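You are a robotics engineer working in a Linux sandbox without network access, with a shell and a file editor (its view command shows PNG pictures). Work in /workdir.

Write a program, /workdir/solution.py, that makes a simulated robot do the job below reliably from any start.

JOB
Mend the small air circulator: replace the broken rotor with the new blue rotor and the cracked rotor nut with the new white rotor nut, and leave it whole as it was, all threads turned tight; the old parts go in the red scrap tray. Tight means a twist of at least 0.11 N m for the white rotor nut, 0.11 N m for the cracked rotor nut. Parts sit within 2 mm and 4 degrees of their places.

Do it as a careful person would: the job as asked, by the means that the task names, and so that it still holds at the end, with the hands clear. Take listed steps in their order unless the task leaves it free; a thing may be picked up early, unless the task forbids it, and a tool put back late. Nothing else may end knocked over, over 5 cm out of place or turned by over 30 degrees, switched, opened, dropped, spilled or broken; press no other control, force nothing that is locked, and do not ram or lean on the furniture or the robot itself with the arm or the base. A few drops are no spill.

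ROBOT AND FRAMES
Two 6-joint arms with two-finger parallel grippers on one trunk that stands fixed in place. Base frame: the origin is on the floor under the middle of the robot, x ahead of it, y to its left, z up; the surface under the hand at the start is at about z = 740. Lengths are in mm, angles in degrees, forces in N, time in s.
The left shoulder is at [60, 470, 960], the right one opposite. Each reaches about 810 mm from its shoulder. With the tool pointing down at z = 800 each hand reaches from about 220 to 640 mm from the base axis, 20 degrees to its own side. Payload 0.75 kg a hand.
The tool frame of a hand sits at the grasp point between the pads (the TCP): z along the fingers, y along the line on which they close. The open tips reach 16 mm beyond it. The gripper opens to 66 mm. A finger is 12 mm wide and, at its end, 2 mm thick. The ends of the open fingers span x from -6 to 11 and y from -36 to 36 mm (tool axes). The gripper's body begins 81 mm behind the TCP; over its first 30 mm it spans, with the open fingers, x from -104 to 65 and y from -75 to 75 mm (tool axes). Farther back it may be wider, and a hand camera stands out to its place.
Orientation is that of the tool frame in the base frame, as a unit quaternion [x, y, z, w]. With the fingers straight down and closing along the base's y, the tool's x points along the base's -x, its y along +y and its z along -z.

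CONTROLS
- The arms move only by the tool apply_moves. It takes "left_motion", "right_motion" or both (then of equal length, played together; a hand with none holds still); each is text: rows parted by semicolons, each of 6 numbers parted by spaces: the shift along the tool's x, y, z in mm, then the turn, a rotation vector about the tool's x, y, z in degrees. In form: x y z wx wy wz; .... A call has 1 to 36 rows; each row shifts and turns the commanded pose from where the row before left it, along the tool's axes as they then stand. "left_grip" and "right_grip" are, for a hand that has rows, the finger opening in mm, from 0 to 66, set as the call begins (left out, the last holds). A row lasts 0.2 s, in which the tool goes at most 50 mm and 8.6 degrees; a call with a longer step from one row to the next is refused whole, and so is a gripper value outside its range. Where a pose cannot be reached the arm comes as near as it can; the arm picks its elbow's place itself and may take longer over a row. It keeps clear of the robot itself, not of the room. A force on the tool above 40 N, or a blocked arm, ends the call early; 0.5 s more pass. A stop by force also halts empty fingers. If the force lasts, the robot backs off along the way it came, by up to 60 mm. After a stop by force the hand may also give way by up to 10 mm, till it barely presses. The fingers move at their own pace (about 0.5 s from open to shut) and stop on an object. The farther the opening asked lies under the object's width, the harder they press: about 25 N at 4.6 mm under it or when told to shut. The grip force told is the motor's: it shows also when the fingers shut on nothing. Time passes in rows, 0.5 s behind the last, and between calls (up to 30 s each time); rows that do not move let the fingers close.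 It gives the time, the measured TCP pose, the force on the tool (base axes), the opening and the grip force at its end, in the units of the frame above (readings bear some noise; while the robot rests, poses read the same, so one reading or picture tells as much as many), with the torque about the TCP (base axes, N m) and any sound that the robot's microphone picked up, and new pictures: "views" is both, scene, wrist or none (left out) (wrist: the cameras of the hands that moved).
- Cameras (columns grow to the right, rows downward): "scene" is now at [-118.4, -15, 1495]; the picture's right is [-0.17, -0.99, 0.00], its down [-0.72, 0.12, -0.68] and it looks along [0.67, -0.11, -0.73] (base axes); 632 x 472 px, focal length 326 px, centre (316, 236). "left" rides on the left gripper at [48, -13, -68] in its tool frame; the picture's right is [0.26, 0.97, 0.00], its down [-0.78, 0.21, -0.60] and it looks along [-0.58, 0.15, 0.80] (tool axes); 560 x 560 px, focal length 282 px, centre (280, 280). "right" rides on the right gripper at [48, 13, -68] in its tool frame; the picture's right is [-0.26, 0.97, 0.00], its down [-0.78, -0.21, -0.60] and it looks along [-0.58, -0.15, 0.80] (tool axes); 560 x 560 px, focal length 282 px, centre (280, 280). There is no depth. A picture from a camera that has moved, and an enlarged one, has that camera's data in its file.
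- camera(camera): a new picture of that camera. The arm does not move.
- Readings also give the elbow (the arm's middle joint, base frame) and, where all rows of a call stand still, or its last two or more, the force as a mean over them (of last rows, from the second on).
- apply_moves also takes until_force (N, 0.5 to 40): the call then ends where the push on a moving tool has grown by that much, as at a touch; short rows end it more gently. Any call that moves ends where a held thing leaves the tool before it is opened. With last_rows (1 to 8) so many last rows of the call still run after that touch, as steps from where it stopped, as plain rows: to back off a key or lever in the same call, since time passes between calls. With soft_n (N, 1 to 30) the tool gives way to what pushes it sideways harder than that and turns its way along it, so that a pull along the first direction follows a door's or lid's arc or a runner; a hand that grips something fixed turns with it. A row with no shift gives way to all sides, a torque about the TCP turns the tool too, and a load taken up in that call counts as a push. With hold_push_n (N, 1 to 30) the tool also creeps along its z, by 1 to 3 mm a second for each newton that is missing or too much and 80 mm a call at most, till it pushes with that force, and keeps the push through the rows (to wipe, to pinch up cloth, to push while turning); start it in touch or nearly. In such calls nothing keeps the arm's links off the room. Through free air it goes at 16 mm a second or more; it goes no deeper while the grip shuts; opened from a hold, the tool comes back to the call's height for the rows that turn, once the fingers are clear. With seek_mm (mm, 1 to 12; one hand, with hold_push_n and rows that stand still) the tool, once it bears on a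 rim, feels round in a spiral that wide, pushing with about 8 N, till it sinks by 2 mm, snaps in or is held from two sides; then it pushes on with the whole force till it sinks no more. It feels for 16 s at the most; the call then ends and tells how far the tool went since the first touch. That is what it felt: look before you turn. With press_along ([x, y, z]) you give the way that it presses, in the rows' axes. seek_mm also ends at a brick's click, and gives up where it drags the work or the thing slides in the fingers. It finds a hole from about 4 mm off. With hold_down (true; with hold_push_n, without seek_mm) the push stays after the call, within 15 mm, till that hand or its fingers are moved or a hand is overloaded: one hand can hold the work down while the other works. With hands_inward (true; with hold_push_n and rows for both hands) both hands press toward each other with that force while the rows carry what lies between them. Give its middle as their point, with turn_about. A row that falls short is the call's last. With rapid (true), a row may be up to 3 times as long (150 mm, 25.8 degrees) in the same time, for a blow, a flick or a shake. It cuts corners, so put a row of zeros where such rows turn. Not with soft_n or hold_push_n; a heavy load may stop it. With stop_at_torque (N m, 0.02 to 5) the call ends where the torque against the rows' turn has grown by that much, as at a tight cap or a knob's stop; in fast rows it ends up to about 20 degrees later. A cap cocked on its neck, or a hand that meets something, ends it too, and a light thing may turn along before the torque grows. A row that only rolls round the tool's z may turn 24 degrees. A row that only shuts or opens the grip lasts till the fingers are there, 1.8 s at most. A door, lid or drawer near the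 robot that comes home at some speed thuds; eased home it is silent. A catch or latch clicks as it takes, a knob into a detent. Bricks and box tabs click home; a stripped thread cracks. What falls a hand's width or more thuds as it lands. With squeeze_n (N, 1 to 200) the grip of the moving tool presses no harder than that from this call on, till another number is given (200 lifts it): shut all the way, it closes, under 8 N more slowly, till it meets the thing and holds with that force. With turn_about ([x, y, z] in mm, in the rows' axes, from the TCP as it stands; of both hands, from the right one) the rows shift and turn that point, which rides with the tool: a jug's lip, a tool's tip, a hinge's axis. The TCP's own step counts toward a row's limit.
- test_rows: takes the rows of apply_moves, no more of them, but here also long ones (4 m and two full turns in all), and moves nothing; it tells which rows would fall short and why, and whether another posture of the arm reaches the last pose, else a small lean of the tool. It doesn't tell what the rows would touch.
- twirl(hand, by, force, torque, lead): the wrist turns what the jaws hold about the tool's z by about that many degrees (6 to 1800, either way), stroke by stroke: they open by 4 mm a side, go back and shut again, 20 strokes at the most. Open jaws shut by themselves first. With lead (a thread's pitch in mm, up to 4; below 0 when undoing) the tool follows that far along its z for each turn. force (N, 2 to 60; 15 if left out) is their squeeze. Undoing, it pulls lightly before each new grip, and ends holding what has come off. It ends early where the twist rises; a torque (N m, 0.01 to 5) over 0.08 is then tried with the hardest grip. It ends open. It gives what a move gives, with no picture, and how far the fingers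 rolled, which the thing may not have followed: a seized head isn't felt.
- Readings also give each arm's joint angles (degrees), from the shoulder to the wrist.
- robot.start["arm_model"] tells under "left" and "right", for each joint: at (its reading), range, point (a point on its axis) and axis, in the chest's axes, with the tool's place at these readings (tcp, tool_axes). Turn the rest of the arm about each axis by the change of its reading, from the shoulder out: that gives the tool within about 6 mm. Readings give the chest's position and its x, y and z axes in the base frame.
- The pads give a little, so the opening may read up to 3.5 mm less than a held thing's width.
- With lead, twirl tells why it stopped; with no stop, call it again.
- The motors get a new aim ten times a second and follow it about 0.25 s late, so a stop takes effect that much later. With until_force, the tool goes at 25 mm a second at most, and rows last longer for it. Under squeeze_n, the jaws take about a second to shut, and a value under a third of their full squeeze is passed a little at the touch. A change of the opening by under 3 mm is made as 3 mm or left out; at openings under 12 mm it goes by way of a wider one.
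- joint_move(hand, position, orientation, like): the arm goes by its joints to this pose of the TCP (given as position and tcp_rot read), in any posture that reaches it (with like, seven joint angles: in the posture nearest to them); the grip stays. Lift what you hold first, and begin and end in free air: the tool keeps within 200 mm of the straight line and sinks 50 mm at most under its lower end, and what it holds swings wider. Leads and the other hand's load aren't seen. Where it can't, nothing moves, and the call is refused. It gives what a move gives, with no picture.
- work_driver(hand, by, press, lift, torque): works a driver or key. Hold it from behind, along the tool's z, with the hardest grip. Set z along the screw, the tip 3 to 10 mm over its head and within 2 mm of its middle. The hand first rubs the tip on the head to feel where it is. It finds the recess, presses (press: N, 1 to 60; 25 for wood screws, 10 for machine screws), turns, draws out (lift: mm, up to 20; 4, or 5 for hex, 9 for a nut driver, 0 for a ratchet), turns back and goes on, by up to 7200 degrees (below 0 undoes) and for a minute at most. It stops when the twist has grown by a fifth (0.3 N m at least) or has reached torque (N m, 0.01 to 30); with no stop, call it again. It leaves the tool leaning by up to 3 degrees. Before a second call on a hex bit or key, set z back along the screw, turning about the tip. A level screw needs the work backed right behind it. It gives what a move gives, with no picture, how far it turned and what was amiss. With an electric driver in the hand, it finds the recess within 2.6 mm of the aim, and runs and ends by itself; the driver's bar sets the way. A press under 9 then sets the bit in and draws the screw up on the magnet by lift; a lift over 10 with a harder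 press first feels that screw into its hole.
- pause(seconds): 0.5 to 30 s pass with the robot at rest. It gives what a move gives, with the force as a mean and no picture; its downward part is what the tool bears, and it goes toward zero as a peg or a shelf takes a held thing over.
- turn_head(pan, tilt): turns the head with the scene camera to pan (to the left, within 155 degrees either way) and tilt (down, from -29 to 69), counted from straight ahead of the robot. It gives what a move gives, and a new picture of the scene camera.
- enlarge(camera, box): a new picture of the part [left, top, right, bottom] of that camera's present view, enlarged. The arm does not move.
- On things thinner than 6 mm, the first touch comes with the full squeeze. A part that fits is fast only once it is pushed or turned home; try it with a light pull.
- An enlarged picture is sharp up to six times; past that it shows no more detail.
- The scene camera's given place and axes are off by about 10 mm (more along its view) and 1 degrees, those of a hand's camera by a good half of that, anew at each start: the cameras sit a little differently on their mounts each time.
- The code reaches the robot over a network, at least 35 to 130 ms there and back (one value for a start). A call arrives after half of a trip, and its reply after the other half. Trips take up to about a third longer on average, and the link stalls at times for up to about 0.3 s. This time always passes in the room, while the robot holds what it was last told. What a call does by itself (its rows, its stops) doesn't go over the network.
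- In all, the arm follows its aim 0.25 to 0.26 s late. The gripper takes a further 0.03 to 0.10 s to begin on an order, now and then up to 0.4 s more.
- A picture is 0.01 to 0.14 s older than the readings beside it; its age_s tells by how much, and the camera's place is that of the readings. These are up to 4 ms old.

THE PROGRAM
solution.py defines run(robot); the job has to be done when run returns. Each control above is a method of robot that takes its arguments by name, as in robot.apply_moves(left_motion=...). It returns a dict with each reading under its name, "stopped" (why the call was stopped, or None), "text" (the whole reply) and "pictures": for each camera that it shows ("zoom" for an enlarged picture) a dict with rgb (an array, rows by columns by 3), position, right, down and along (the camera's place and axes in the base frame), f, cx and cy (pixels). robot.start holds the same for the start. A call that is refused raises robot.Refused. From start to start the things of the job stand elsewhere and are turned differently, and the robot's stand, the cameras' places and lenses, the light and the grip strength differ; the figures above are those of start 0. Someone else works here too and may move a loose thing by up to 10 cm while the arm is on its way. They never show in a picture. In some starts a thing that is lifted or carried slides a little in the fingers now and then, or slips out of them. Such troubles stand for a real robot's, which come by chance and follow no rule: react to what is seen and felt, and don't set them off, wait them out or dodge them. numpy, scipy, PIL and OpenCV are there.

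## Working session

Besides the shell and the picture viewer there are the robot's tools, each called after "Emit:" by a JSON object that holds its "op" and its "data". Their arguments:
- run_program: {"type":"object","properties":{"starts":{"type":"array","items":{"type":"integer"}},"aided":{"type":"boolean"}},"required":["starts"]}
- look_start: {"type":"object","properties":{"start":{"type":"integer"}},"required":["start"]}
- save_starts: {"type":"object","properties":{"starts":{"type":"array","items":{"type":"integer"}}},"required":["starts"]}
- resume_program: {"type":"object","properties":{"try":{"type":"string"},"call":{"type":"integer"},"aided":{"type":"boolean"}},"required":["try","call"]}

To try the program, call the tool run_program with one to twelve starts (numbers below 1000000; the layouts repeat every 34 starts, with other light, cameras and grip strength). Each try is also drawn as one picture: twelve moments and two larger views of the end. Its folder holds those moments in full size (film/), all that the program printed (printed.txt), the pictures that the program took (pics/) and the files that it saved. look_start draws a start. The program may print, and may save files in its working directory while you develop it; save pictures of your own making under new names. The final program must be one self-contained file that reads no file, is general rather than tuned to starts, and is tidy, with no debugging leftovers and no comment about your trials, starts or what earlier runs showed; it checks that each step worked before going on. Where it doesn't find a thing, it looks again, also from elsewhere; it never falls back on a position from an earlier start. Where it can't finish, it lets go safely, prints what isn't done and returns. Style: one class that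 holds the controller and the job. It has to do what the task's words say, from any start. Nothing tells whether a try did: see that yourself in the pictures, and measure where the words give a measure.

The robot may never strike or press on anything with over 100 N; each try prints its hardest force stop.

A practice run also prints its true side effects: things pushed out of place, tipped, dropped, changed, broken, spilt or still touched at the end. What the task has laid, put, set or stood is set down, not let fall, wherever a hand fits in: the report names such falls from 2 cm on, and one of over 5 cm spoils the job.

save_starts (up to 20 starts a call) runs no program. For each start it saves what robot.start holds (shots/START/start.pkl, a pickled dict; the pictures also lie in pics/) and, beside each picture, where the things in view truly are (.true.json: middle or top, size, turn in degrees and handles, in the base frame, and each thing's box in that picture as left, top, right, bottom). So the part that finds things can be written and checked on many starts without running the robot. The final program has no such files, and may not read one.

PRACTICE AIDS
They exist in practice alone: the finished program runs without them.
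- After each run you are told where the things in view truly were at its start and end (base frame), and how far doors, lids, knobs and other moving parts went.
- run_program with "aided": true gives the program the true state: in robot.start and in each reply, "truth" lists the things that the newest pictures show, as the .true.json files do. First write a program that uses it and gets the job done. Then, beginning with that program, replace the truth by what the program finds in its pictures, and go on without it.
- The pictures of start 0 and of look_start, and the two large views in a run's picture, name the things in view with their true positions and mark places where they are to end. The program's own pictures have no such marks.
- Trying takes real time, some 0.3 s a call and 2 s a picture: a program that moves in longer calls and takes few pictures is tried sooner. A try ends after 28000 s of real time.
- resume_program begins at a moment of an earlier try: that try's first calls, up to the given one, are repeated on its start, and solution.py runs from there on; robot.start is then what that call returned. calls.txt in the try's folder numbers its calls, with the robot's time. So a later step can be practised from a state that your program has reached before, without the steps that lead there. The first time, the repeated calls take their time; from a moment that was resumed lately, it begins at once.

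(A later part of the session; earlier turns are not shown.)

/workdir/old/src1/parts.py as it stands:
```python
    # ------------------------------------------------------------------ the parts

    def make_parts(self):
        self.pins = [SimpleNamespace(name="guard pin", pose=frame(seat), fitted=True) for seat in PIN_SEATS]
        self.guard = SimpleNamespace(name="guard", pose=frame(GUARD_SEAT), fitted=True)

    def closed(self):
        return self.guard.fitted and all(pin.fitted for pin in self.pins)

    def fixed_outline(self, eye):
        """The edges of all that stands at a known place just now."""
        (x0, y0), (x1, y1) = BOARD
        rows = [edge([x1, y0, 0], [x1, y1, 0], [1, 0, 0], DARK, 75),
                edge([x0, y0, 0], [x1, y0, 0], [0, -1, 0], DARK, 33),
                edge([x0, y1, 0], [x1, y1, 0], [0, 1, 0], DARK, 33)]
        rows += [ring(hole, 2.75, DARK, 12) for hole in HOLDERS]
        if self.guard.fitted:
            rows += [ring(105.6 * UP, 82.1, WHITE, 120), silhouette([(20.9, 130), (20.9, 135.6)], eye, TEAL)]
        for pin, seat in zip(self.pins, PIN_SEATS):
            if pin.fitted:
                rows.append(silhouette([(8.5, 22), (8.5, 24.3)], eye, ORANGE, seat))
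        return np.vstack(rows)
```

```bash
cd /workdir && cat src/vision.py
```

```text
    # ------------------------------------------------------------------ seeing

    def picture(self, camera, box=None):
        """A new white-balanced picture, in which the board's grey is about one."""
        if box is None:
            shot = self.call("camera", camera=camera)["pictures"][camera]
        else:
            shot = self.call("enlarge", camera=camera, box=[int(v) for v in box])["pictures"]["zoom"]
        return self.develop(camera, shot)

    def develop(self, camera, shot):
        image = cv2.GaussianBlur(shot["rgb"].astype(np.float32), (0, 0), 0.7)
        if camera not in self.greys:
            pixels = image[::4, ::4].reshape(-1, 3)
            level = pixels.mean(1)
            pixels = pixels[(level > 60) & (level < 215)]
            tint = np.ptp(pixels, axis=1) / pixels.mean(1)
            self.greys[camera] = np.median(pixels[tint <= np.percentile(tint, 30)], axis=0)
        axes = Rotation.from_matrix(np.transpose([shot["right"], shot["down"], shot["along"]])).as_matrix()
        return SimpleNamespace(image=image / self.greys[camera], focal=shot["f"], camera=camera,
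                               centre=np.array([shot["cx"], shot["cy"]]), size=np.array(image.shape[1::-1]),
                               pose=frame(shot["position"] - self.origin, axes),
                               hidden=np.zeros(image.shape[:2], np.uint8))

    def look(self, arm, place=None):
        """A picture from the hand's camera, with its calibrated pose; round a given place, enlarged twice."""
        box = None
        if place is not None:
            ray = carry(inv(self.tool(arm) @ self.lens(arm, arm.fit)), place)
            middle = np.clip(ray[:2] / max(ray[2], 1) * 282 + 280, 140, 420).round()
            box = np.r_[middle - 140, middle + 140]
        return self.place_view(arm, self.picture(arm.name, box))

    def overview(self):
        """A picture of the whole work place from the head's camera, with its calibrated pose."""
        view = self.picture("scene", [96, 71, 536, 401])
        view.pose = view.pose @ self.head_error
        self.take_grey(view)
        return view

    def place_view(self, arm, view):
        lens = self.lens(arm, arm.fit)
        view.pose, view.q, view.hidden = self.tool(arm) @ lens, arm.q, 0 * view.hidden
        for side in (1, -1):
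            corners = carry(inv(lens), (FINGER_HULL + [0, arm.gap / 2, 0]) * [1, side, 1])
            corners[:, 2] = np.maximum(corners[:, 2], 5)
            cv2.fillConvexPoly(view.hidden, cv2.convexHull(self.project(view, corners).astype(np.int32)), 1)
        return view

    @staticmethod
    def project(view, points):
        """Pixels for points given in the camera's frame."""
        return points[..., :2] / np.maximum(points[..., 2:], 1) * view.focal + view.centre

    @staticmethod
    def sample(image, pixels):
        pixels = np.clip(pixels - 0.5, -9, 9999).astype(np.float32)
        colours = cv2.remap(image, pixels, None, cv2.INTER_LINEAR, borderMode=cv2.BORDER_REPLICATE)
        return np.dstack([colours, np.log((colours[..., 0] + 0.08) / (colours[..., 1] + 0.08))])

    def shown(self, view, pixels):
        """Which pixels lie in the picture and clear of the fingers."""
        inside = ((pixels > 3) & (pixels < view.size - 3)).all(-1)
        index = np.clip(pixels, 0, view.size - 1).astype(int)
        return inside & (view.hidden[index[..., 1], index[..., 0]] == 0)

    def take_grey(self, view):
        """Renew the white balance from the bare board, wherever the view shows enough of it."""
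        x, y = np.meshgrid(np.arange(-165, 130, 8.0), np.arange(-290, 260, 8.0))
        pixels = self.project(view, carry(inv(view.pose), np.dstack([x, y, 0 * x])))
        colours = self.sample(view.image, pixels)[self.shown(view, pixels) & (np.hypot(x, y) > 130), :3]
        tints = np.log(colours + 0.02) - np.log(colours + 0.02).mean(1, keepdims=True)
        colours = colours[(np.abs(tints).max(1) < 0.2) & (colours.mean(1) > 0.5) & (colours.mean(1) < 1.5)]
        if len(colours) > 150:
            grey = np.median(colours, axis=0)
            self.greys[view.camera] = self.greys[view.camera] * grey
            view.image = view.image / grey

    def blob_map(self, view, colour, centre, radius, span, cell=2.0):
        """How well a level disc of this colour and size stands out, on a grid around the centre."""
        margin = int(3 * radius / cell)
        steps = np.arange(-int(span / cell) - margin, int(span / cell) + margin + 1) * cell
        x, y = np.meshgrid(steps, steps)
        places = np.dstack([x, y, 0 * x]) + centre
        pixels = self.project(view, carry(inv(view.pose), places))
        layer = self.sample(view.image, pixels) @ colour
        score = (cv2.GaussianBlur(layer, (0, 0), 0.55 * radius / cell)
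                 - cv2.GaussianBlur(layer, (0, 0), 1.4 * radius / cell)) * self.shown(view, pixels)
        return score[margin:-margin, margin:-margin], places[margin:-margin, margin:-margin]

    def scan(self, view, thing, pose, span, turns):
        """Try a thing's outline at shifts and turns round a pose. Gives the best score and its pose."""
        steps = np.arange(-(span // thing.pitch), span // thing.pitch + 1) * thing.pitch
        shifts = np.array([[x, y, 0] for x in steps for y in steps])
        best = (-1, pose)
        for turn in turns:
            turned = pose @ upright(0, turn)
            outline = placed(turned, thing.outline(carry(inv(turned), view.pose[:3, 3])))
            outline = outline[::len(outline) // 100 + 1]
            inner, outer = (self.project(view, carry(inv(view.pose), shifts[:, None] + outline[:, :3] + side))
                            for side in (-thing.pitch * outline[:, 6:9], thing.pitch * outline[:, 6:9]))
            drops = ((self.sample(view.image, inner) - self.sample(view.image, outer)) * outline[:, 9:]).sum(2)
            scores = (np.clip(drops / 0.25, -0.3, 1) * self.shown(view, inner) * self.shown(view, outer)).mean(1)
            scores -= abs(turn) * 2e-4
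            if scores.max() > best[0]:
                best = (scores.max(), shifted(turned, shifts[scores.argmax()]))
        return best

    def find_edges(self, view, relative, outline, reach):
        """Search across each point of the outline for the place where its colour ends."""
        points = carry(relative, outline[:, :3])
        pixels = self.project(view, points)
        tangents, outs = (self.project(view, points + 0.01 * outline[:, k:k + 3] @ relative[:3, :3].T) - pixels
                          for k in (3, 6))
        normals = np.c_[-tangents[:, 1], tangents[:, 0]] / (norm(tangents, axis=1)[:, None] + 1e-12)
        normals *= np.sign((outs * normals).sum(1))[:, None]
        offsets = np.arange(-reach - 3, reach + 3.01, 0.5)
        colours = self.sample(view.image, pixels[:, None] + normals[:, None] * offsets[:, None])
        profiles = (colours * outline[:, None, 9:]).sum(2)
        drops = (profiles[:, :-6] - profiles[:, 6:])[:, 3:-3]
        best = (drops * (1 - 0.3 * (offsets[6:-6] / reach) ** 2)).argmax(1)
        window = best[:, None] + np.arange(2, 11)
        weights = np.maximum(np.take_along_axis(-np.gradient(profiles, axis=1), window, 1), 0) ** 2 + 1e-12
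        found = pixels + normals * ((weights * offsets[window]).sum(1) / weights.sum(1))[:, None]
        visible = self.shown(view, pixels) & (points[:, 2] > 15)
        return found, normals, visible, visible & (drops.max(1) > 0.07) & self.shown(view, found)

    def match(self, view, relative, shape, spread, reach, start=None, grain=1):
        """Fit a shape's pose in the camera's frame to the edges in the view.

        The spread (deviations or a covariance, in the shape's frame) tells how sure the given pose is;
        reach and grain, in pixels, how far off its edges may lie at first and in the end.
        """
        prior = inv(spread if np.ndim(spread) == 2 else np.diag(np.square(spread)))
        step = np.zeros(6) if start is None else start
        reaches = [max(grain + 1, reach * 0.65 ** k) for k in range(int(np.log(max(reach / 2, 1)) / 0.43) + 3)]
        for reach in reaches:
            outline = shape(inv(relative @ nudge(step))[:3, 3])
            found, normals, visible, good = self.find_edges(view, relative @ nudge(step), outline, reach)

            def misses(x):
                pixels = self.project(view, carry(relative @ nudge(x), outline[good, :3]))
                return ((pixels - found[good]) * normals[good]).sum(1)

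            scale = max(grain / 2, reach / 5)
            for _ in range(4):
                miss, jacobian = slopes(misses, step)
                weights = 1 / (scale ** 2 + miss ** 2) / 3
                information = jacobian.T @ (jacobian * weights[:, None])
                step = step - np.linalg.solve(information + prior, jacobian.T @ (weights * miss) + prior @ step)
        pose = relative @ nudge(step)
        miss, jacobian = slopes(lambda x: misses(step_of(nudge(step) @ nudge(x))), np.zeros(6))
        weights = 1 / (scale ** 2 + miss ** 2) / 3
        hits = int((np.abs(miss) < grain).sum())
        return SimpleNamespace(pose=pose, hits=hits, share=hits / max(visible.sum(), 1), odds=step @ prior @ step,
                               information=jacobian.T @ (jacobian * weights[:, None]),
                               gradient=jacobian.T @ (weights * miss))

    # ------------------------------------------------------------------ calibrating

    def seen_from(self, arm, q, fit):
        """The work frame in the camera's frame; without joint angles, the tool's frame in it."""
        lens = self.lens(arm, fit)
        return inv(lens if q is None else self.tool(arm, q, fit) @ lens)

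    def expected(self, arm, q):
        """What seen_from gives with the present calibration, and the covariance of that."""
        relative = self.seen_from(arm, q, arm.fit)
        jacobian = slopes(lambda fit: step_of(inv(relative) @ self.seen_from(arm, q, fit)), arm.fit)[1]
        return relative, jacobian @ arm.doubt @ jacobian.T + self.view_noise(relative, q)

    @staticmethod
    def view_noise(relative, q):
        """The scatter that no calibration explains, as a covariance in the seen frame."""
        if q is None:
            return np.diag(np.square([0.4, 0.4, 0.4, 0.4, 0.4, 0.4]))
        ahead = relative.copy()
        ahead[2, 3] -= 80
        jacobian = slopes(lambda x: step_of(inv(ahead) @ nudge(x) @ ahead), np.zeros(6))[1]
        return jacobian @ np.diag(VIEW_NOISE ** 2) @ jacobian.T

    def learn(self, arm, q, result):
        """Add a matched view to the arm's calibration, and fit the calibration to all views."""
        damping = inv(np.eye(6) + result.information @ self.view_noise(result.pose, q))
        arm.views.append((q, inv(result.pose), damping @ result.information, damping @ result.gradient))
        for _ in range(2):
            information, gradient = np.diag(FIT_SPREAD ** -2), arm.fit / FIT_SPREAD ** 2
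            for q, back, weight, pull in arm.views:
                miss, jacobian = slopes(lambda fit: step_of(back @ self.seen_from(arm, q, fit)), arm.fit)
                information = information + jacobian.T @ weight @ jacobian
                gradient = gradient + jacobian.T @ (weight @ miss + pull)
            arm.doubt = inv(information)
            arm.fit = arm.fit - arm.doubt @ gradient

    def sight_fingers(self, arm, view):
        """Find the camera's place on the hand from the outline of the open fingers."""
        outline = np.vstack([
            edge(*(ends + [0, arm.gap / 2, 0]) * [1, side, 1], np.multiply(out, [1, side, 1]), DARK, count)
            for ends, out, count in zip(FINGER_EDGES, ([1, 1, 0], [0, -1, 1], [-1, -1, 0]), (20, 6, 30))
            for side in (1, -1)])
        shade = SimpleNamespace(**vars(view))
        shade.image, shade.hidden = np.minimum(view.image, 0.75), 0 * view.hidden
        relative, spread = self.expected(arm, None)
        result = max((self.match(shade, relative, lambda eye: outline, spread, reach) for reach in (60, 35, 15)),
                     key=lambda result: result.hits)
        if result.share > 0.75:
            self.learn(arm, None, result)
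        self.place_view(arm, view)

    def sight_scene(self, arm, view):
        """Match the closed fan and the board in a view from the hand, and learn from it. Tells whether it fitted."""
        relative, spread = self.expected(arm, view.q)
        marks = self.scene_outline(view.pose[:3, 3])[::5, :3]
        marks = marks[self.shown(view, self.project(view, carry(relative, marks)))]
        if len(marks) < 6:
            return False
        jacobian = slopes(lambda x: self.project(view, carry(relative @ nudge(x), marks)).ravel(), np.zeros(6))[1]
        blur = np.sqrt(np.percentile(((jacobian @ spread) * jacobian).sum(1), 80))
        start = self.first_guess(view, relative, spread) if blur > 3 and len(arm.views) < 3 else None
        result = self.match(view, relative, self.scene_outline, 2 * spread, np.clip(3 * blur, 5, 12), start)
        if result.hits < 40 or result.share < 0.5 or result.odds > 25:
            return False
        self.learn(arm, view.q, result)
        return True

    @staticmethod
    def scene_outline(eye):
        """The edges of the board, the empty pin holders and the closed fan."""
        (x0, y0), (x1, y1) = BOARD
        rim = ring(104.2 * UP, 82, WHITE, 120)
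        return np.vstack([
            edge([x1, y0, 0], [x1, y1, 0], [1, 0, 0], DARK, 75), edge([x0, y0, 0], [x1, y0, 0], [0, -1, 0], DARK, 33),
            edge([x0, y1, 0], [x1, y1, 0], [0, 1, 0], DARK, 33), rim[np.abs(rim[:, 0]) > 14],
            far_side(ring(134.2 * UP, 20.9, TEAL, 48), eye),
            *[placed(frame(holder), holder_outline(eye)) for holder in HOLDERS],
            *[far_side(ring(lug + 115.9 * UP, 8.5, ORANGE, 32), eye) for lug in LUGS]])

    def first_guess(self, view, relative, spread):
        """A first step toward the fan's pose in the view, from the coloured hub and pins."""
        marks, pixels = [], []
        for colour, centre, radius in self.coloured_marks():
            score, places = self.blob_map(view, colour, centre, radius, 55, 1.5)
            best = np.unravel_index(score.argmax(), score.shape)
            if score[best] > 0.12:
                marks.append(centre)
                pixels.append(self.project(view, carry(relative, places[best])))
        step = np.zeros(6)
        for scale in (40, 20, 10, 5, 3, 3) if marks else ():
            miss, jacobian = slopes(
                lambda x: (self.project(view, carry(relative @ nudge(x), marks)) - pixels).ravel(), step)
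            weights = np.repeat(1 / (1 + (norm(miss.reshape(-1, 2), axis=1) / scale) ** 2), 2) / 9
            step = step - np.linalg.solve(jacobian.T @ (jacobian * weights[:, None]) + inv(spread),
                                          jacobian.T @ (weights * miss) + inv(spread) @ step)
        return step

    @staticmethod
    def coloured_marks():
        return [(TEAL, 133 * UP, 21)] + [(ORANGE, lug + 114 * UP, 9) for lug in LUGS]

    def find_fan(self):
        """Find the fan with the head's camera and put the work frame there."""
        self.call("turn_head", pan=-8, tilt=50)
        view = self.picture("scene", [96, 71, 536, 401])
        middle = np.array([480.0, -130, 0])
        maps = [self.blob_map(view, colour, centre + middle, radius, 280, 3)
                for colour, centre, radius in self.coloured_marks()]
        score = np.prod([np.clip(score, 0, 0.4) for score, _ in maps], axis=0)
        best = np.unravel_index(score.argmax(), score.shape)
        if score[best] < 0.08 ** 3:
            raise Setback("the fan isn't seen")
        shift = maps[0][1][best] * [1, 1, 0]
        self.origin, view.pose = self.origin + shift, shifted(view.pose, -shift)
        result = self.match(view, inv(view.pose), self.scene_outline, [6, 6, 12, 1.2, 1.2, 1.2], 10)
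        if result.share < 0.4:
            raise Setback("the fan's board isn't seen")
        self.head_error = inv(result.pose @ view.pose)

    def calibrate(self, arm, outlooks):
        """Look at the scene from these outlooks: place, heading from the arm's bearing, lean, distance."""
        fitted = 0
        for place, turn, lean, distance in outlooks:
            self.travel(arm, self.outlook(arm, place, turn, lean, distance), grip=66)
            view = self.look(arm, place if distance < 80 else None)
            if distance >= 80:
                self.take_grey(view)
            if not arm.views:
                self.sight_fingers(arm, view)
            fitted += self.sight_scene(arm, view)
        if fitted < 0.6 * len(outlooks):
            arm.fit, arm.doubt, arm.views = np.zeros(18), np.diag(FIT_SPREAD ** 2), []
            raise Setback("the %s hand's camera doesn't see the fan as expected" % arm.name)

    def outlook(self, arm, place, turn, lean, distance):
        """A pose that points at the place from a distance, drawn back and leaning as far as the reach needs."""
        azimuth = self.azimuth(arm, place)
        for extra in range(60):
            pose = aim(place - 3 * extra * along(azimuth), azimuth + turn, lean + extra / 2) @ frame(-distance * UP)
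            if self.joints_for(arm, pose) is not None:
                break
        return pose
```

```bash
cd /workdir && cat src/parts.py
```

```text
    # ------------------------------------------------------------------ the things

    @staticmethod
    def make_thing(name, outline, pitch, state="fixed", seat=None, level=0, turns=(0,), grain=1.0, **sizes):
        """A thing that can be found by its outline, searched in steps of its pitch and at these turns.

        A part also has a radius, a height, the width and height of its grip, a seat in the fan
        and the height over that seat at which it enters it.
        """
        return SimpleNamespace(name=name, outline=outline, pitch=pitch, state=state, seat=seat, level=level,
                               turns=turns, grain=grain, pose=frame(level * UP), proud=0, refuted=[], **sizes)

    def make_parts(self):
        make = self.make_thing
        nut = dict(pitch=2.5, seat=100 * UP, grain=2.5, radius=14, height=18, width=24.2, grip=5, entry=10, pinch=0)
        rotor = dict(pitch=4, seat=72 * UP, turns=range(-36, 36, 6), radius=63, height=28, width=30.8, grip=18,
                     entry=38, pinch=1.5)
        self.fan = make("fan", self.fan_outline, 2, turns=range(-24, 25, 2), radius=101)
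        self.holders = [make("pin holder", holder_outline, 1, grain=1.5, radius=16) for _ in HOLDERS]
        for holder, place in zip(self.holders, HOLDERS):
            holder.pose = frame(place)
        self.tray = make("scrap tray", tray_outline, 8, "missing", turns=range(-90, 90, 6), grain=2.5, radius=85)
        self.pins = [make("guard pin", partial(silhouette, PIN, RED), 1.5, "fitted", lug + 93 * UP, grain=1.5,
                          radius=9, height=25, width=15.5, grip=16.5, entry=11, pinch=1.5) for lug in LUGS]
        self.guard = make("guard", self.guard_outline, 3, "fitted", 94 * UP,
                          radius=101, height=42, width=40.7, grip=33, entry=7, pinch=1.5)
        self.old_nut = make("cracked rotor nut", partial(silhouette, NUT, RED), state="fitted", **nut)
        self.new_nut = make("white rotor nut", partial(silhouette, NUT, WHITE), state="missing", **nut)
        self.old_rotor = make("broken rotor", partial(rotor_outline, YELLOW), state="fitted", **rotor)
        self.new_rotor = make("blue rotor", partial(rotor_outline, BLUE), state="missing", **rotor)
        self.parts = [*self.pins, self.guard, self.old_nut, self.old_rotor, self.new_nut, self.new_rotor]
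        self.follow_fan()

    def fan_outline(self, eye):
        if self.guard.state != "fitted":
            return np.vstack([rim_outline(100, 2.9), ring(100 * UP, 74.9, DARK, 60)])
        rows = rim_outline(104.2, 3.35)
        for pin, lug in zip(self.pins, LUGS):
            if pin.state == "fitted":
                head = far_side(ring(lug + 115.9 * UP, 8.5, ORANGE, 40), eye)
                rows = np.vstack([rows[norm((rows[:, :3] - lug)[:, :2], axis=1) > 13], head])
        return rows

    def guard_outline(self, eye):
        """The hub; in the hand also the rim, which is hard to tell from the pale table."""
        hub = far_side(ring(40.2 * UP, 20.9, TEAL, 60), eye)
        return np.vstack([hub, rim_outline(10.2, 3.35)]) if self.guard.state == "held" else hub

    def seat_of(self, part):
        return carry(self.fan.pose, part.seat)

    def follow_fan(self):
        for part in self.parts:
            if part.state == "fitted":
                part.pose, part.level = self.fan.pose @ frame(part.seat + part.proud * UP), part.seat[2] + part.proud

    def locate(self, view, thing, span):
        """Measure a standing thing within span of where it is believed to be. Tells whether it is there."""
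        pose = upright(np.r_[thing.pose[:2, 3], thing.level], turn_of(thing.pose))
        pose = self.scan(view, thing, pose, span, thing.turns)[1]
        relative = inv(view.pose) @ pose
        distance = norm(carry(relative, thing.outline(inv(relative)[:3, 3])[:, :3]), axis=1).mean()
        result = self.match(view, relative, thing.outline, [4, 4, 0.8, 0.3, 0.3, 4 if len(thing.turns) > 1 else 0.01],
                            max(4, 1.5 * thing.pitch * view.focal / distance), grain=thing.grain)
        found = result.hits >= 15 and result.share > 0.55 and result.odds < 25
        if found:
            thing.pose = view.pose @ result.pose
        if thing is self.fan:
            self.follow_fan()
        return found

    def sight(self, arm, thing, span=10):
        """Take a picture from the hand and locate the thing in it."""
        return self.locate(self.look(arm, thing.pose[:3, 3] + 10 * UP if thing.radius < 20 else None), thing, span)

    def confirm(self, arm, thing, span=14):
        if not self.sight(arm, thing, span):
            raise Setback("the %s isn't seen where it should be" % thing.name)

    def survey(self):
        """Measure the fan from above its middle, where both lugs show."""
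        arm, pose = self.right, aim(self.fan.pose[:3, 3], turn_of(self.fan.pose))
        self.park(self.left)
        self.travel(arm, self.raised(arm, pose, 175 if self.guard.state == "fitted" else 158))
        self.confirm(arm, self.fan)

    def measure_hold(self, arm):
        """Measure how the held part sits in the fingers. Tells whether it was seen."""
        part = arm.held
        view = self.look(arm, carry(self.tool(arm), self.pinch(part)) if part.radius < 20 else None)
        pinch = inv(part.in_hand) @ frame(self.pinch(part))
        jacobian = slopes(lambda x: step_of(pinch @ nudge(x) @ inv(pinch)), np.zeros(6))[1]
        spread = jacobian @ np.diag(np.square([2, 0.5, 2, 0.7, 3, 3 if part.radius > 20 else 1])) @ jacobian.T
        relative = inv(self.lens(arm, arm.fit)) @ part.in_hand
        for reach in (2, 5, 10):
            result = self.match(view, relative, part.outline, spread * reach / 2, reach * view.focal / 110,
                                grain=part.grain)
            if result.hits >= 15 and result.share > 0.6:
                part.in_hand = self.lens(arm, arm.fit) @ result.pose
                return True
        return False

    def search(self, thing):
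        """Look for a missing thing all over the board: with the head first, then also from the hands."""
        for arm in self.arms:
            self.park(arm)
        views = [self.overview()]
        for arm, y in [(self.right, -190), (self.right, 30), (self.left, 250)] if thing.refuted else ():
            if arm.views and not arm.held:
                self.travel(arm, self.outlook(arm, np.array([-20.0, y, 0]), 0, 5, 240), grip=66)
                views.append(self.look(arm))
                self.park(arm)
        finds = [self.scan(view, thing, upright([x, y, self.floor([x, y])], turn_of(thing.pose)), 45, thing.turns[::2])
                 for view in views for x in range(-160, 121, 70) for y in range(-490, 421, 70)]
        finds = [(score, pose) for score, pose in finds if norm((pose - self.fan.pose)[:2, 3]) > 95
                 and all(norm(pose[:2, 3] - place) > 15 for place in thing.refuted[1:])]
        score, pose = max(finds, key=lambda find: find[0])
        if score < 0.3:
            thing.refuted.append(self.fan.pose[:2, 3])
            raise Setback("the %s isn't seen" % thing.name)
        thing.pose, thing.level, thing.state = pose, self.floor(pose[:2, 3]), "loose"

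    @staticmethod
    def floor(place):
        """The height of the board at this place, or that of the table beside it."""
        return 0 if (BOARD[0] < place[:2]).all() and (place[:2] < BOARD[1]).all() else GUARD_REST[2]

    # ------------------------------------------------------------------ planning

    @staticmethod
    def pinch(part):
        """The point between the pads that lies on the held part's axis."""
        return np.array([part.pinch, 0, 11.0])

    def grip_pose(self, part, place, heading, lean):
        """The tool's pose for holding the part upright with its foot at the place."""
        height = part.grip + 8 * np.sin(np.radians(lean)) + 5 * np.cos(np.radians(lean))
        return aim(place + height * UP, heading, lean) @ frame(-self.pinch(part))

    @staticmethod
    def carry_pose(part, target, heading):
        """The tool's pose that stands the held part at the target; without a heading, turned like it, too."""
        tool = inv(part.in_hand)
        if heading is None:
            return target @ tool
        return upright(target[:3, 3], heading + 90 - bearing(tool[:3, 1])) @ tool

    def bulk(self, but):
        """Upright cylinders round all that stands about, but for one part."""
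        rows = [np.c_[carry(self.fan.pose, FAN_BULK[:, :3] * [1, 1, 0])[:, :2], FAN_BULK[:, 2:]],
                [[x, y, 16, 12] for x, y, _ in HOLDERS]]
        rows += [[[*part.pose[:2, 3], part.radius, part.level + part.height]] for part in self.parts
                 if part is not but and (part.state in ("loose", "stowed") or part.state == "fitted" == self.guard.state)]
        return np.vstack(rows)

    def clear(self, part, pose):
        """Whether the open hand keeps clear of the tray's rim and of all else at this pose."""
        fingers = mirrored(FINGER_CORNERS + [0, part.width / 2 + 7, 0])
        points = carry(pose, np.vstack([fingers, mirrored(BODY_CORNERS)]))
        bulk = self.bulk(part)
        beside = norm(points[:, None, :2] - bulk[:, :2], axis=2) - bulk[:, 2]
        return points[len(fingers):, 2].min() > 30 and np.maximum(beside - 3, points[:, 2:] - bulk[:, 3]).min() > 3

    def heading_for(self, arm, part, place, lean):
        """The most fitting heading at which the arm can hold the part at this place and above it, or None."""
        best = self.azimuth(arm, place)
        if part is self.guard:
            headings = [turn_of(self.fan.pose if place[2] > 50 else part.pose)]
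        elif part in self.pins and place[2] > 50:
            headings = np.linspace(turn_of(self.fan.pose), best, 5)
        else:
            headings = best + np.array(sorted(range(-120, 121, 15), key=abs))
        for heading in headings:
            pose = self.grip_pose(part, place, heading, lean)
            if (place[2] > 50 or self.clear(part, pose)) and all(
                    self.joints_for(arm, shifted(pose, lift * UP)) is not None for lift in (part.entry + 20, 0)):
                return heading
        return None

    def plan(self, arm, part, places, leans=range(0, 51, 5)):
        """The least lean at which the arm can hold the part at all these places, with a heading for each."""
        for lean in leans:
            headings = [self.heading_for(arm, part, place, lean) for place in places]
            if None not in headings:
                return SimpleNamespace(lean=lean, headings=headings)
        return None

    def relay_spot(self, part):
        """A free spot on the board that both arms reach with upright fingers, or nearly so."""
        bulk = self.bulk(part)
        spots = [np.array([x, y, 0.0]) for x in range(-155, -50, 15) for y in range(-90, 300, 15)]
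        spots.sort(key=lambda spot: max(norm(spot - self.mount(arm)[:3, 3]) for arm in self.arms))
        for spot in spots:
            room = min((norm(bulk[:, :2] - spot[:2], axis=1) - bulk[:, 2]).min(),
                       (np.abs(carry(inv(self.tray.pose), spot)[:2]) - TRAY).max())
            if room > part.radius + 20 and all(self.plan(arm, part, [spot], (0, 10, 20)) for arm in self.arms):
                return spot
        raise Setback("no room to pass the %s from hand to hand" % part.name)
```

```bash
cd /workdir && cat src/job.py; cat dev/tail.py dev/y1.py mk.sh show.sh
```

```text
    # ------------------------------------------------------------------ handling

    def approach(self, arm, part, heading, lean):
        """Look at the part from just above, and bring the open fingers round it."""
        for _ in range(3):
            place = part.pose[:3, 3]
            pose = self.grip_pose(part, place, heading, lean)
            self.travel(arm, self.raised(arm, pose, pose[2, 3] + HOVER), grip=part.width + 14)
            if part.state == "fitted":
                self.confirm(arm, self.fan)
                self.confirm(arm, part, 5)
            elif not self.sight(arm, part, 30):
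                part.state = "missing"
                part.refuted.append(place[:2])
                raise Setback("the %s isn't where it was seen" % part.name)
            if norm(part.pose[:3, 3] - place) < 10:
                break
        part.refuted.clear()
        pose = self.grip_pose(part, part.pose[:3, 3], heading, lean)
        if not self.move(arm, pose):
            raise Setback("the fingers met something on the way to the %s" % part.name)
        self.settle(arm, self.pinch(part), carry(pose, self.pinch(part)), 1, 3)

    def shut_on(self, arm, part):
        self.set_grip(arm, 0)
        if abs(arm.gap - part.width) > 2.8:
            self.set_grip(arm, part.width + 14)
            raise Setback("the fingers didn't close on the %s" % part.name)

    def take_over(self, arm, part):
        """Note that the part now rides with the hand, midway between the pads."""
        part.in_hand = inv(self.tool(arm)) @ part.pose
        part.in_hand[1, 3] -= carry(part.in_hand, (part.grip + 5) * UP)[1]
        arm.held, part.state = part, "held"

    def pick(self, arm, part, plan):
        lift = part.entry + 15 if part.state in ("fitted", "stowed") else 15
        self.approach(arm, part, plan.headings[0], plan.lean)
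        if part in self.pins and part.state == "fitted":
            self.unlatch(arm, part)
        else:
            self.shut_on(arm, part)
        self.take_over(arm, part)
        self.rise(arm, lift)

    def unlatch(self, arm, pin):
        """Free a pin from its catch without tipping the light fan, and take it by its head.

        Fingers that shut with their tips pressed on the lug squeeze the head upward; a gentle pull helps.
        """
        point = self.pinch(pin)
        place = carry(self.grip_pose(pin, pin.pose[:3, 3], 0, pin.lean), point)
        for push in (8, 12, 16, 6, 10):
            self.sound = ""
            self.set_grip(arm, pin.width + 3.5)
            self.creep(arm, point, place - 6 * UP, push)
            low = carry(self.tool(arm), point)
            self.shut_on(arm, pin)
            for pull in range(0, 16, 3):
                if "pop" in self.sound or carry(self.tool(arm), point)[2] > low[2] + 5:
                    break
                self.creep(arm, point, low + UP, -pull)
            self.creep(arm, point, low + 2 * UP)
            self.set_grip(arm, pin.width + 3.5)
            if "pop" in self.sound:
                self.settle(arm, point, place + UP, 1.2, 4)
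                self.shut_on(arm, pin)
            if "pop" in self.sound:
                pin.pose = shifted(pin.pose, UP)
                return
        raise Setback("the guard pin doesn't come loose")

    def release(self, arm, state, level):
        part, arm.held = arm.held, None
        pose = self.tool(arm) @ part.in_hand
        part.pose, part.level, part.state = upright(np.r_[pose[:2, 3], level], turn_of(pose)), level, state
        self.set_grip(arm, part.width + 14)
        self.follow_fan()
        self.rise(arm, part.height - part.grip + 10)

    def set_down(self, arm, target, heading, state="loose"):
        part = arm.held
        self.travel(arm, shifted(self.carry_pose(part, target, heading), 30 * UP))
        self.measure_hold(arm)
        self.move(arm, shifted(self.carry_pose(part, target, heading), -0.5 * UP), pace=10, free=False)
        self.release(arm, state, target[2, 3])

    def insert(self, arm, host, seat, heading):
        """Bring the held part into its seat in the host, feeling round for the way in if it is blocked."""
        part = arm.held

        def over(height, offset=0):
            return shifted(self.carry_pose(part, host.pose @ frame(seat), heading), height * UP + offset)

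        for attempt, offset in enumerate([0, 0] + [1.5 * along(k * 135) for k in range(8)]):
            if attempt % 3 == 0 or attempt == 1:
                self.travel(arm, over(part.entry + 15))
                if not self.measure_hold(arm):
                    raise Setback("the %s isn't seen in the fingers" % part.name)
                if part is not self.guard:
                    self.confirm(arm, host, 8)
            foot, mouth = part.in_hand[:3, 3], carry(host.pose, seat + part.entry * UP) + offset
            self.move(arm, over(part.entry + 4, offset))
            self.settle(arm, foot, mouth + 3 * UP, 0.4)
            for depth in (1, 5):
                self.creep(arm, foot, mouth - depth * UP)
            if carry(self.tool(arm), foot)[2] < mouth[2] - 2.5:
                self.measure_hold(arm)
                if (self.tool(arm) @ part.in_hand)[2, 3] < mouth[2] - 2:
                    return over
            self.rise(arm, 8)
        raise Setback("the %s doesn't go into its place" % part.name)

    def need(self, arm, part, places, leans=range(0, 51, 5)):
        plan = self.plan(arm, part, places, leans)
        if plan is None:
            raise Setback("the %s hand finds no way to hold the %s" % (arm.name, part.name))
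        self.park(self.left if arm is self.right else self.right)
        return plan

    def carry_to(self, arm, part, place):
        """Pick the part up unless it is in the hand. Gives the heading for holding it at the place."""
        if arm.held is not part:
            if part.state == "missing":
                self.search(part)
            plan = self.need(arm, part, [part.pose[:3, 3], place])
            part.lean = plan.lean
            self.pick(arm, part, plan)
        return self.need(arm, part, [place], [part.lean]).headings[0]

    def bring_within_reach(self, arm, part, place, leans):
        """Have a part stand where this arm can pick it up for the place, moving it with either arm if need be."""
        if part.state == "missing":
            self.search(part)
        if arm.held is part and not self.plan(arm, part, [place], [part.lean]):
            carrier = arm
        elif arm.held is part or part.state != "held" and self.plan(arm, part, [part.pose[:3, 3], place], leans):
            return
        else:
            plans = [(plan.lean, k) for k, other in enumerate(self.arms)
                     if (plan := self.plan(other, part, [part.pose[:3, 3]]))]
            carrier = next((other for other in self.arms if other.held is part), None)
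            if carrier is None and not plans:
                raise Setback("neither hand can get at the %s" % part.name)
            carrier = carrier or self.arms[min(plans)[1]]
        spot = self.relay_spot(part)
        self.set_down(carrier, frame(spot), self.carry_to(carrier, part, spot))

    # ------------------------------------------------------------------ the nuts

    def sweep(self, nut):
        """The lean, and the first and last heading of the widest stroke that the arm can make on the shaft."""
        arm, place = self.right, self.seat_of(nut)
        middle = self.azimuth(arm, place)
        for lean, half in ((0, 135), (8, 75), (12, 65), (16, 55), (24, 45)):
            if all(self.joints_for(arm, self.grip_pose(nut, place + 12 * UP, middle + turn, lean)) is not None
                   for turn in (-half, 0, half)):
                return lean, middle - half, middle + half
        raise Setback("the shaft is out of reach")

    def twist(self, nut, start, end, lean, push=0, pace=21, **options):
        """Turn the hand about the nut's axis from one heading to another. Tells whether it got there."""
        arm = self.right
        path = [self.joints_for(arm, self.grip_pose(nut, nut.pose[:3, 3], heading, lean))
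                for heading in np.linspace(start, end, int(abs(end - start) / pace) + 2)]
        if any(q is None for q in path):
            raise Setback("the shaft is out of reach")
        path = np.array(path[:1] * (2 if push else 0) + path) + (arm.q - path[0]) * [1, 1, 1, 1, 1, 0]
        return self.follow(arm, path, wound=self.winding(arm, self.pinch(nut), push), rapid=True, **options)

    def swing_back(self, nut, start, end, lean):
        """Let go of the nut, turn the open hand back and centre it for the next stroke."""
        arm, point = self.right, self.pinch(nut)
        self.set_grip(arm, nut.width + 14)
        self.twist(nut, start, end, lean)
        self.settle(arm, point, carry(self.grip_pose(nut, nut.pose[:3, 3], end, lean), point), 1.5, 3)

    def follow_thread(self, nut, turn):
        nut.proud = np.clip(nut.proud + turn / 360 * THREAD_PITCH, 0, THREAD_LENGTH)
        self.follow_fan()

    def wrench(self, nut, turn, push):
        """Turn the nut a little while pressing the fan down. Gives how far the fan turned along."""
        arm, (lean, first, last) = self.right, self.sweep(nut)
        start, before = (first + last - turn) / 2, turn_of(self.fan.pose)
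        self.approach(arm, nut, start, lean)
        self.shut_on(arm, nut)
        self.twist(nut, start, start + turn, lean, push, pace=4)
        self.relax(arm)
        self.set_grip(arm, nut.width + 14)
        self.survey()
        return wrapped(turn_of(self.fan.pose) - before)

    def unscrew(self):
        arm, nut = self.right, self.old_nut
        if nut.state != "fitted":
            return
        self.survey()
        for push in (10, 16, 22) if nut.proud == 0 else ():
            turned = self.wrench(nut, 28, push)
            if turned < 8:
                break
            self.wrench(nut, -turned, 0)
        lean, first, last = self.sweep(nut)
        self.approach(arm, nut, first, lean)
        turns = nut.proud / THREAD_PITCH
        while turns < 2 * THREAD_LENGTH / THREAD_PITCH:
            self.shut_on(arm, nut)
            self.twist(nut, first, last, lean)
            self.follow_thread(nut, last - first)
            turns += (last - first) / 360
            if turns > THREAD_LENGTH / THREAD_PITCH + 0.7 and self.comes_off(nut, lean):
                return
            self.swing_back(nut, last, first, lean)
        raise Setback("the cracked nut doesn't come off")

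    def comes_off(self, nut, lean):
        """Lift the gripped nut a little, and keep it if the fan stays behind."""
        arm, low = self.right, self.tool(self.right)
        self.take_over(arm, nut)
        self.rise(arm, 10)
        if self.tool(arm)[2, 3] > low[2, 3] + 5 and self.sight(arm, self.fan, 4):
            nut.lean = lean
            self.rise(arm, 12)
            return True
        self.move(arm, low, free=False)
        arm.held, nut.state = None, "fitted"
        return False

    def screw_on(self):
        arm, nut = self.right, self.new_nut
        lean, first, last = self.sweep(nut)
        self.approach(arm, nut, last, lean)
        for _ in range(int(10 * 360 / (last - first))):
            self.shut_on(arm, nut)
            push = 3 if nut.proud > THREAD_LENGTH - 1.5 else 0
            if not self.twist(nut, last, first, lean, push, 21 if nut.proud > 1.2 else 8, stop_at_torque=0.1):
                break
            self.follow_thread(nut, first - last)
            self.swing_back(nut, first, last, lean)
        self.set_grip(arm, nut.width + 14)
        self.survey()

    def tighten(self):
        for _ in range(6):
            if self.wrench(self.new_nut, -15, 4) < -3:
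                return
        raise Setback("the white nut doesn't get tight")

    # ------------------------------------------------------------------ the steps

    def prepare(self):
        for arm in self.arms:
            self.park(arm)
        if not self.right.views:
            self.find_fan()
            self.calibrate(self.right, RIGHT_OUTLOOKS)
            self.park(self.right)
        if not self.left.views:
            self.calibrate(self.left, LEFT_OUTLOOKS)
        for thing in (self.new_nut, self.new_rotor, self.tray):
            self.search(thing)

    def draw_pin(self, pin, holder):
        arm = self.right
        heading = self.carry_to(arm, pin, holder.pose[:3, 3] + UP)
        self.insert(arm, holder, UP, heading)
        self.creep(arm, pin.in_hand[:3, 3], holder.pose[:3, 3] + 3 * UP)
        self.release(arm, "stowed", 1)

    def lay_guard_aside(self):
        self.carry_to(self.right, self.guard, GUARD_REST)
        self.set_down(self.right, upright(GUARD_REST, turn_of(self.fan.pose)), None)

    def scrap(self, part, offset):
        arm = self.left
        self.bring_within_reach(arm, part, carry(self.tray.pose, offset), range(0, 36, 5))
        heading = self.carry_to(arm, part, carry(self.tray.pose, offset))
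        self.travel(arm, shifted(self.carry_pose(part, self.tray.pose @ frame(offset), heading), 130 * UP))
        if not self.locate(self.overview(), self.tray, 110):
            self.search(self.tray)
            raise Setback("the scrap tray isn't where it was seen")
        self.set_down(arm, self.tray.pose @ frame(offset), heading, "scrapped")

    def fit_rotor(self):
        arm, rotor = self.right, self.new_rotor
        self.bring_within_reach(arm, rotor, self.seat_of(rotor), range(0, 21, 5))
        over = self.insert(arm, self.fan, rotor.seat, self.carry_to(arm, rotor, self.seat_of(rotor)))
        self.move(arm, over(0), pace=6, free=False)
        self.release(arm, "fitted", rotor.seat[2])

    def start_nut(self):
        arm, nut = self.right, self.new_nut
        self.bring_within_reach(arm, nut, self.seat_of(nut), range(0, 21, 5))
        self.insert(arm, self.fan, nut.seat, self.carry_to(arm, nut, self.seat_of(nut)))
        nut.proud = THREAD_LENGTH
        self.release(arm, "fitted", nut.seat[2])

    def fit_guard(self):
        arm, guard = self.right, self.guard
        self.carry_to(arm, guard, self.seat_of(guard))
        self.insert(arm, self.fan, guard.seat, None)
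        self.creep(arm, guard.in_hand[:3, 3], self.seat_of(guard) - 2 * UP)
        self.release(arm, "fitted", guard.seat[2])

    def fit_pin(self, pin):
        arm = self.right
        heading = self.carry_to(arm, pin, self.seat_of(pin))
        self.insert(arm, self.fan, pin.seat, heading)
        self.sound = ""
        for push in (0, 4, 8):
            if "snap" not in self.sound:
                self.creep(arm, pin.in_hand[:3, 3], self.seat_of(pin), push)
        self.relax(arm)
        self.release(arm, "fitted", pin.seat[2])
        if "snap" not in self.sound:
            self.press_pin(pin, heading)

    def press_pin(self, pin, heading):
        arm, top = self.right, self.seat_of(pin) + 24.5 * UP
        tip = np.array([3 + min(pin.lean / 2, 5), 0, 16])
        pose = aim(top, heading, pin.lean) @ frame(-tip)
        self.travel(arm, shifted(pose, 16 * UP), grip=0)
        self.move(arm, shifted(pose, 8 * UP))
        for push in (0, 8, 12, 16, 20):
            if "snap" not in self.sound:
                self.creep(arm, tip, top, push)
        self.rise(arm, 20)

    def steps(self):
        near, far = self.pins
        return [("finding the fan and the parts", self.prepare),
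                ("drawing the first guard pin", partial(self.draw_pin, near, self.holders[1])),
                ("drawing the second guard pin", partial(self.draw_pin, far, self.holders[0])),
                ("lifting off the guard", self.lay_guard_aside),
                ("unscrewing the cracked nut", self.unscrew),
                ("putting the cracked nut in the tray", partial(self.scrap, self.old_nut, [-75, 0, 4])),
                ("putting the broken rotor in the tray", partial(self.scrap, self.old_rotor, [30, 0, 4])),
                ("fitting the blue rotor", self.fit_rotor),
                ("setting the white nut on the shaft", self.start_nut),
                ("screwing the white nut down", self.screw_on),
                ("tightening the white nut", self.tighten),
                ("fitting the guard", self.fit_guard),
                ("fitting the second guard pin", partial(self.fit_pin, far)),
                ("fitting the first guard pin", partial(self.fit_pin, near))]


    def withdraw(self):
        """After a setback, stop pressing and bring both hands clear of the work."""
        for arm in self.arms:
            if self.tool(arm)[2, 3] < 150:
                self.relax(arm)
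                if not arm.held and arm.gap > 5:
                    self.set_grip(arm, min(arm.gap + 5, 66))
                self.rise(arm, 40)

    def attempt(self, name, step):
        for _ in range(4):
            try:
                step()
                return True
            except Setback as setback:
                print("While %s: %s." % (name, setback))
                self.withdraw()
        return False

import pickle, sys, time, traceback, os
np.set_printoptions(precision=1,suppress=True,linewidth=200)
class Logged:
    def __init__(self, robot):
        self._r=robot; self.start=robot.start; self.Refused=robot.Refused
        self.log=[('start',{},self._strip(robot.start),None)]; self.tag=None; self.base=0
    def _strip(self,r):
        d=dict(r)
        if d.get('pictures'): d['pictures']={c:{k:v for k,v in p.items() if k!='rgb'} for c,p in d['pictures'].items()}
        return d
    def n(self): return self.base+len(self.log)-1
    def __getattr__(self,n):
        f=getattr(self._r,n)
        def g(**k):
            r=f(**k); self.log.append((n,k,self._strip(r),self.tag))
            if r.get('stopped'): print('  STOP',self.n(),n,r['stopped'][:110])
            snd=[l for l in r.get('text','').split('\n') if 'sound' in l.lower() or 'heard' in l.lower()]
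            if snd: print('  SOUND',self.n(),r.get('heard'))
            return r
        return g
    def save(self): pickle.dump(self.log,open('log.pkl','wb'))
def things(s): return [s.fan,s.tray,*s.holders,*s.parts]
def dump(s,name='state'):
    T=things(s)
    d=dict(head=s.head_error,origin=s.origin,greys=s.greys,true0=s.true0,n=s.robot.n(),arms=[{k:v for k,v in vars(a).items() if k!='held'}|{'held':[i for i,t in enumerate(T) if t is a.held]} for a in s.arms],
           things=[{k:v for k,v in vars(t).items() if k in('pose','state','level','proud','refuted','in_hand','lean')} for t in T])
    pickle.dump(d,open(name+'.pkl','wb'));print('== dump',name,'call',s.robot.n(),'t',s.now['t'])
def load(s,f):
    d=pickle.load(open('/workdir/runs/'+f+'.pkl','rb'));T=things(s);s.origin,s.greys,s.true0=d['origin'],d['greys'],d['true0']
    s.head_error=d.get('head',np.eye(4))
    if s.robot: s.robot.base=d['n']
    for t,x in zip(T,d['things']): vars(t).update(x)
    for a,x in zip(s.arms,d['arms']): vars(a).update(x);a.held=T[x['held'][0]] if x['held'] else None
TN={'guard':'front guard','fan':'small fan body','scrap tray':'red scrap tray'}
def truth(s,name,near=None):
    L=[(np.r_[t['centre'][:2],t['foot_top_z'][0]]-s.true0,t['yaw'],t['tilt']) for t in s.robot.log[-1][2].get('truth',[]) if t['name']==TN.get(name,name) and 'centre' in t]
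    if near is not None: L=sorted(L,key=lambda x:norm(x[0]-near))[:1]
    return ' '.join('%s y%d t%d'%(p.round().astype(int).tolist(),y+90,t) for p,y,t in L)
def tr(s,*names):
    s.call('camera',camera='scene');return ' | '.join(n+' '+truth(s,n) for n in names)
def ps(P): return '%s y%.1f t%.1f'%(P[:3,3],turn_of(P),np.degrees(np.arccos(min(1,P[2,2]))))
def st(s,a,p=np.zeros(3)):
    return '%d pt %s lag %s F %s Mz %.2f gap %.1f'%(s.robot.n(),carry(s.tool(a),p),a.command-s.aim_for(a,a.q),np.array(s.now[a.name+'_wrist_force']),s.now[a.name+'_ft_torque'][2],a.gap)
def spy(s,verbose=True):
    last={};M=Mender
    def match(view,relative,shape,*a,**k):
        r=M.match(s,view,relative,shape,*a,**k);last.update(r=r,view=view,shape=shape);return r
    def show():
        r=last['r'];return 'h%d s%.2f o%.0f'%(r.hits,r.share,r.odds)
    def save(tag):
        v,r=last['view'],last['r'];im=np.clip(v.image*s.greys[v.camera],0,255)[...,::-1].astype(np.uint8).copy()
        for u in s.project(v,carry(r.pose,last['shape'](inv(r.pose)[:3,3])[:,:3])):
            if abs(u).max()<2000: cv2.circle(im,(int(u[0]),int(u[1])),1,(0,255,0) if s.shown(v,u) else (0,0,255),-1)
        cv2.imwrite('o_%03d_%s.jpg'%(s.robot.n(),tag.replace(' ','_')),im)
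        raw=np.clip(v.image*s.greys[v.camera],0,255)[...,::-1].round().astype(np.uint8)
        pickle.dump(dict(view={k:x for k,x in vars(v).items() if k not in('image','hidden')},png=cv2.imencode('.png',raw)[1],hid=cv2.imencode('.png',v.hidden)[1],grey=s.greys[v.camera],tag=tag,pose=r.pose,before=last.get('before')),open('o_%03d.pkl'%s.robot.n(),'wb'))
    def locate(view,thing,span):
        last['before']=dict(pose=thing.pose,level=thing.level,span=span,states=[p.state for p in s.parts])
        ok=M.locate(s,view,thing,span);save(thing.name)
        print('  ',s.robot.n(),'loc' if ok else 'NOLOC',thing.name,show(),ps(view.pose@last['r'].pose),'T',truth(s,thing.name,thing.pose[:3,3]));return ok
    def measure_hold(arm):
        p=arm.held;b=p.in_hand;last['before']=dict(in_hand=b,lens=s.lens(arm,arm.fit),states=[p.state for p in s.parts]);ok=M.measure_hold(s,arm);save('held '+p.name)
        print('  ',s.robot.n(),'hold' if ok else 'NOHOLD',p.name,show(),'d',step_of(p.in_hand@inv(b))[3:],p.in_hand[:3,3]-b[:3,3],ps(s.tool(arm)@p.in_hand),'T',truth(s,p.name,(s.tool(arm)@p.in_hand)[:3,3]));return ok
    def sight_scene(arm,view):
        last['before']=None;ok=M.sight_scene(s,arm,view);save('cal');print('%s%d/%.2f'%('' if ok else 'NO',last['r'].hits,last['r'].share),end=' ');return ok
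    def search(t):
        M.search(s,t);print('   search',t.name,ps(t.pose),'T',truth(s,t.name))
    def plan(arm,part,places,leans=range(0,51,5)):
        return M.plan(s,arm,part,places,leans)
    def approach(arm,part,heading,lean):
        print('  ',s.robot.n(),'approach',arm.name,part.name,'hd %.0f lean %d'%(heading,lean));M.approach(s,arm,part,heading,lean)
    def shut_on(arm,part):
        try: M.shut_on(s,arm,part)
        finally:
            if part.state!='fitted' or 'nut' not in part.name or VERBOSE: print('   shut',st(s,arm,s.pinch(part)))
    def creep(arm,point,goal,push=0):
        r=M.creep(s,arm,point,goal,push)
        if sys._getframe(1).f_code.co_name!='settle': print('  ',s.robot.n(),'creep',goal,push,'err',carry(s.tool(arm),point)-goal,'Fz',s.now[arm.name+'_wrist_force'][2])
        else: errs.append(carry(s.tool(arm),point)-goal)
        return r
    errs=[]
    def settle(arm,point,goal,slack=.6,tries=10):
        errs.clear();e0=carry(s.tool(arm),point)-goal;r=M.settle(s,arm,point,goal,slack,tries)
        if slack<1: print('   settle',e0,*errs)
        return r
    def twist(nut,start,end,lean,push=0,pace=21,**o):
        r=M.twist(s,nut,start,end,lean,push,pace,**o)
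        if s.right.gap<30: print('   tw',s.robot.n(),'%.0f'%(end-start),'p%.1f'%nut.proud,carry(s.tool(s.right),s.pinch(nut))-nut.pose[:3,3],'Mz',s.now['right_ft_torque'][2],tr(s,nut.name,'fan') if VERBOSE and 'white' in nut.name else '')
        return r
    for f in (match,locate,measure_hold,sight_scene,search,approach,shut_on,creep,twist,settle): setattr(s,f.__name__,f)
VERBOSE=False
def go(s,first=0,last=99):
    for k,(name,step) in list(enumerate(s.steps()))[first:last]:
        print('##',k,name)
        def noisy():
            try: step()
            except Setback as e:
                print('  SETBACK',s.robot.n(),[(p.name,truth(s,p.name)) for p in s.parts if p.state=='missing']);raise
        if not s.attempt(name,noisy): print('GAVE UP');return
        dump(s,'s%02d'%(k+1))
    for a in s.arms: s.park(a)
def run(robot):
    r=Logged(robot); out=sys.stdout; sys.stdout=open('out.txt','w',buffering=1); t0=time.time()
    try:
        s=Mender(r);spy(s);s.true0=np.array([[*t['centre'][:2],749] for t in s.now.get('truth',[]) if t['name']=='small fan body']+[[0,0,749]])[0]
        main(s)
    except Exception: traceback.print_exc(file=sys.stdout)
    finally: print('real time',round(time.time()-t0),'cpu',round(time.process_time()));r.save(); sys.stdout.close(); sys.stdout=out
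import glob
def resume(s):
    """find the dump that matches this moment"""
    if s.now['t']<1: return 0
    for f in sorted(glob.glob('/workdir/runs/*/s[01]*.pkl'))[::-1]:
        d=pickle.load(open(f,'rb'))
        if abs(d['arms'][1]['q']-s.right.q).max()<.12 and abs(d['arms'][0]['q']-s.left.q).max()<.12:
            load(s,f[14:-4]);print('resumed',f[14:]);return int(f[-6:-4])
    raise Exception('no dump')
def main(s):
    go(s,resume(s),LAST)
LAST=14;VERBOSE=True
#!/bin/bash
# mk.sh experiment : build a development solution.py
cd /workdir; cat src/head.py src/motion.py src/vision.py src/parts.py $(ls src/job.py 2>/dev/null) dev/tail.py dev/$1.py > solution.py; python3 -m py_compile solution.py
#!/bin/bash
for d in /workdir/runs/$1_*; do echo "=== ${d##*/}"; sed 's/lag \[[^]]*\]//; s/  */ /g; s/\[ /[/g' $d/out.txt | grep -v -e '^ File' -e '^ [~^]' -e '^Traceback' -e '^ self\.' -e '^ main(s' -e '^ go(s' -e '^ print(' ${2:+-e "$2"} | cut -c1-${3:-200}; done
```

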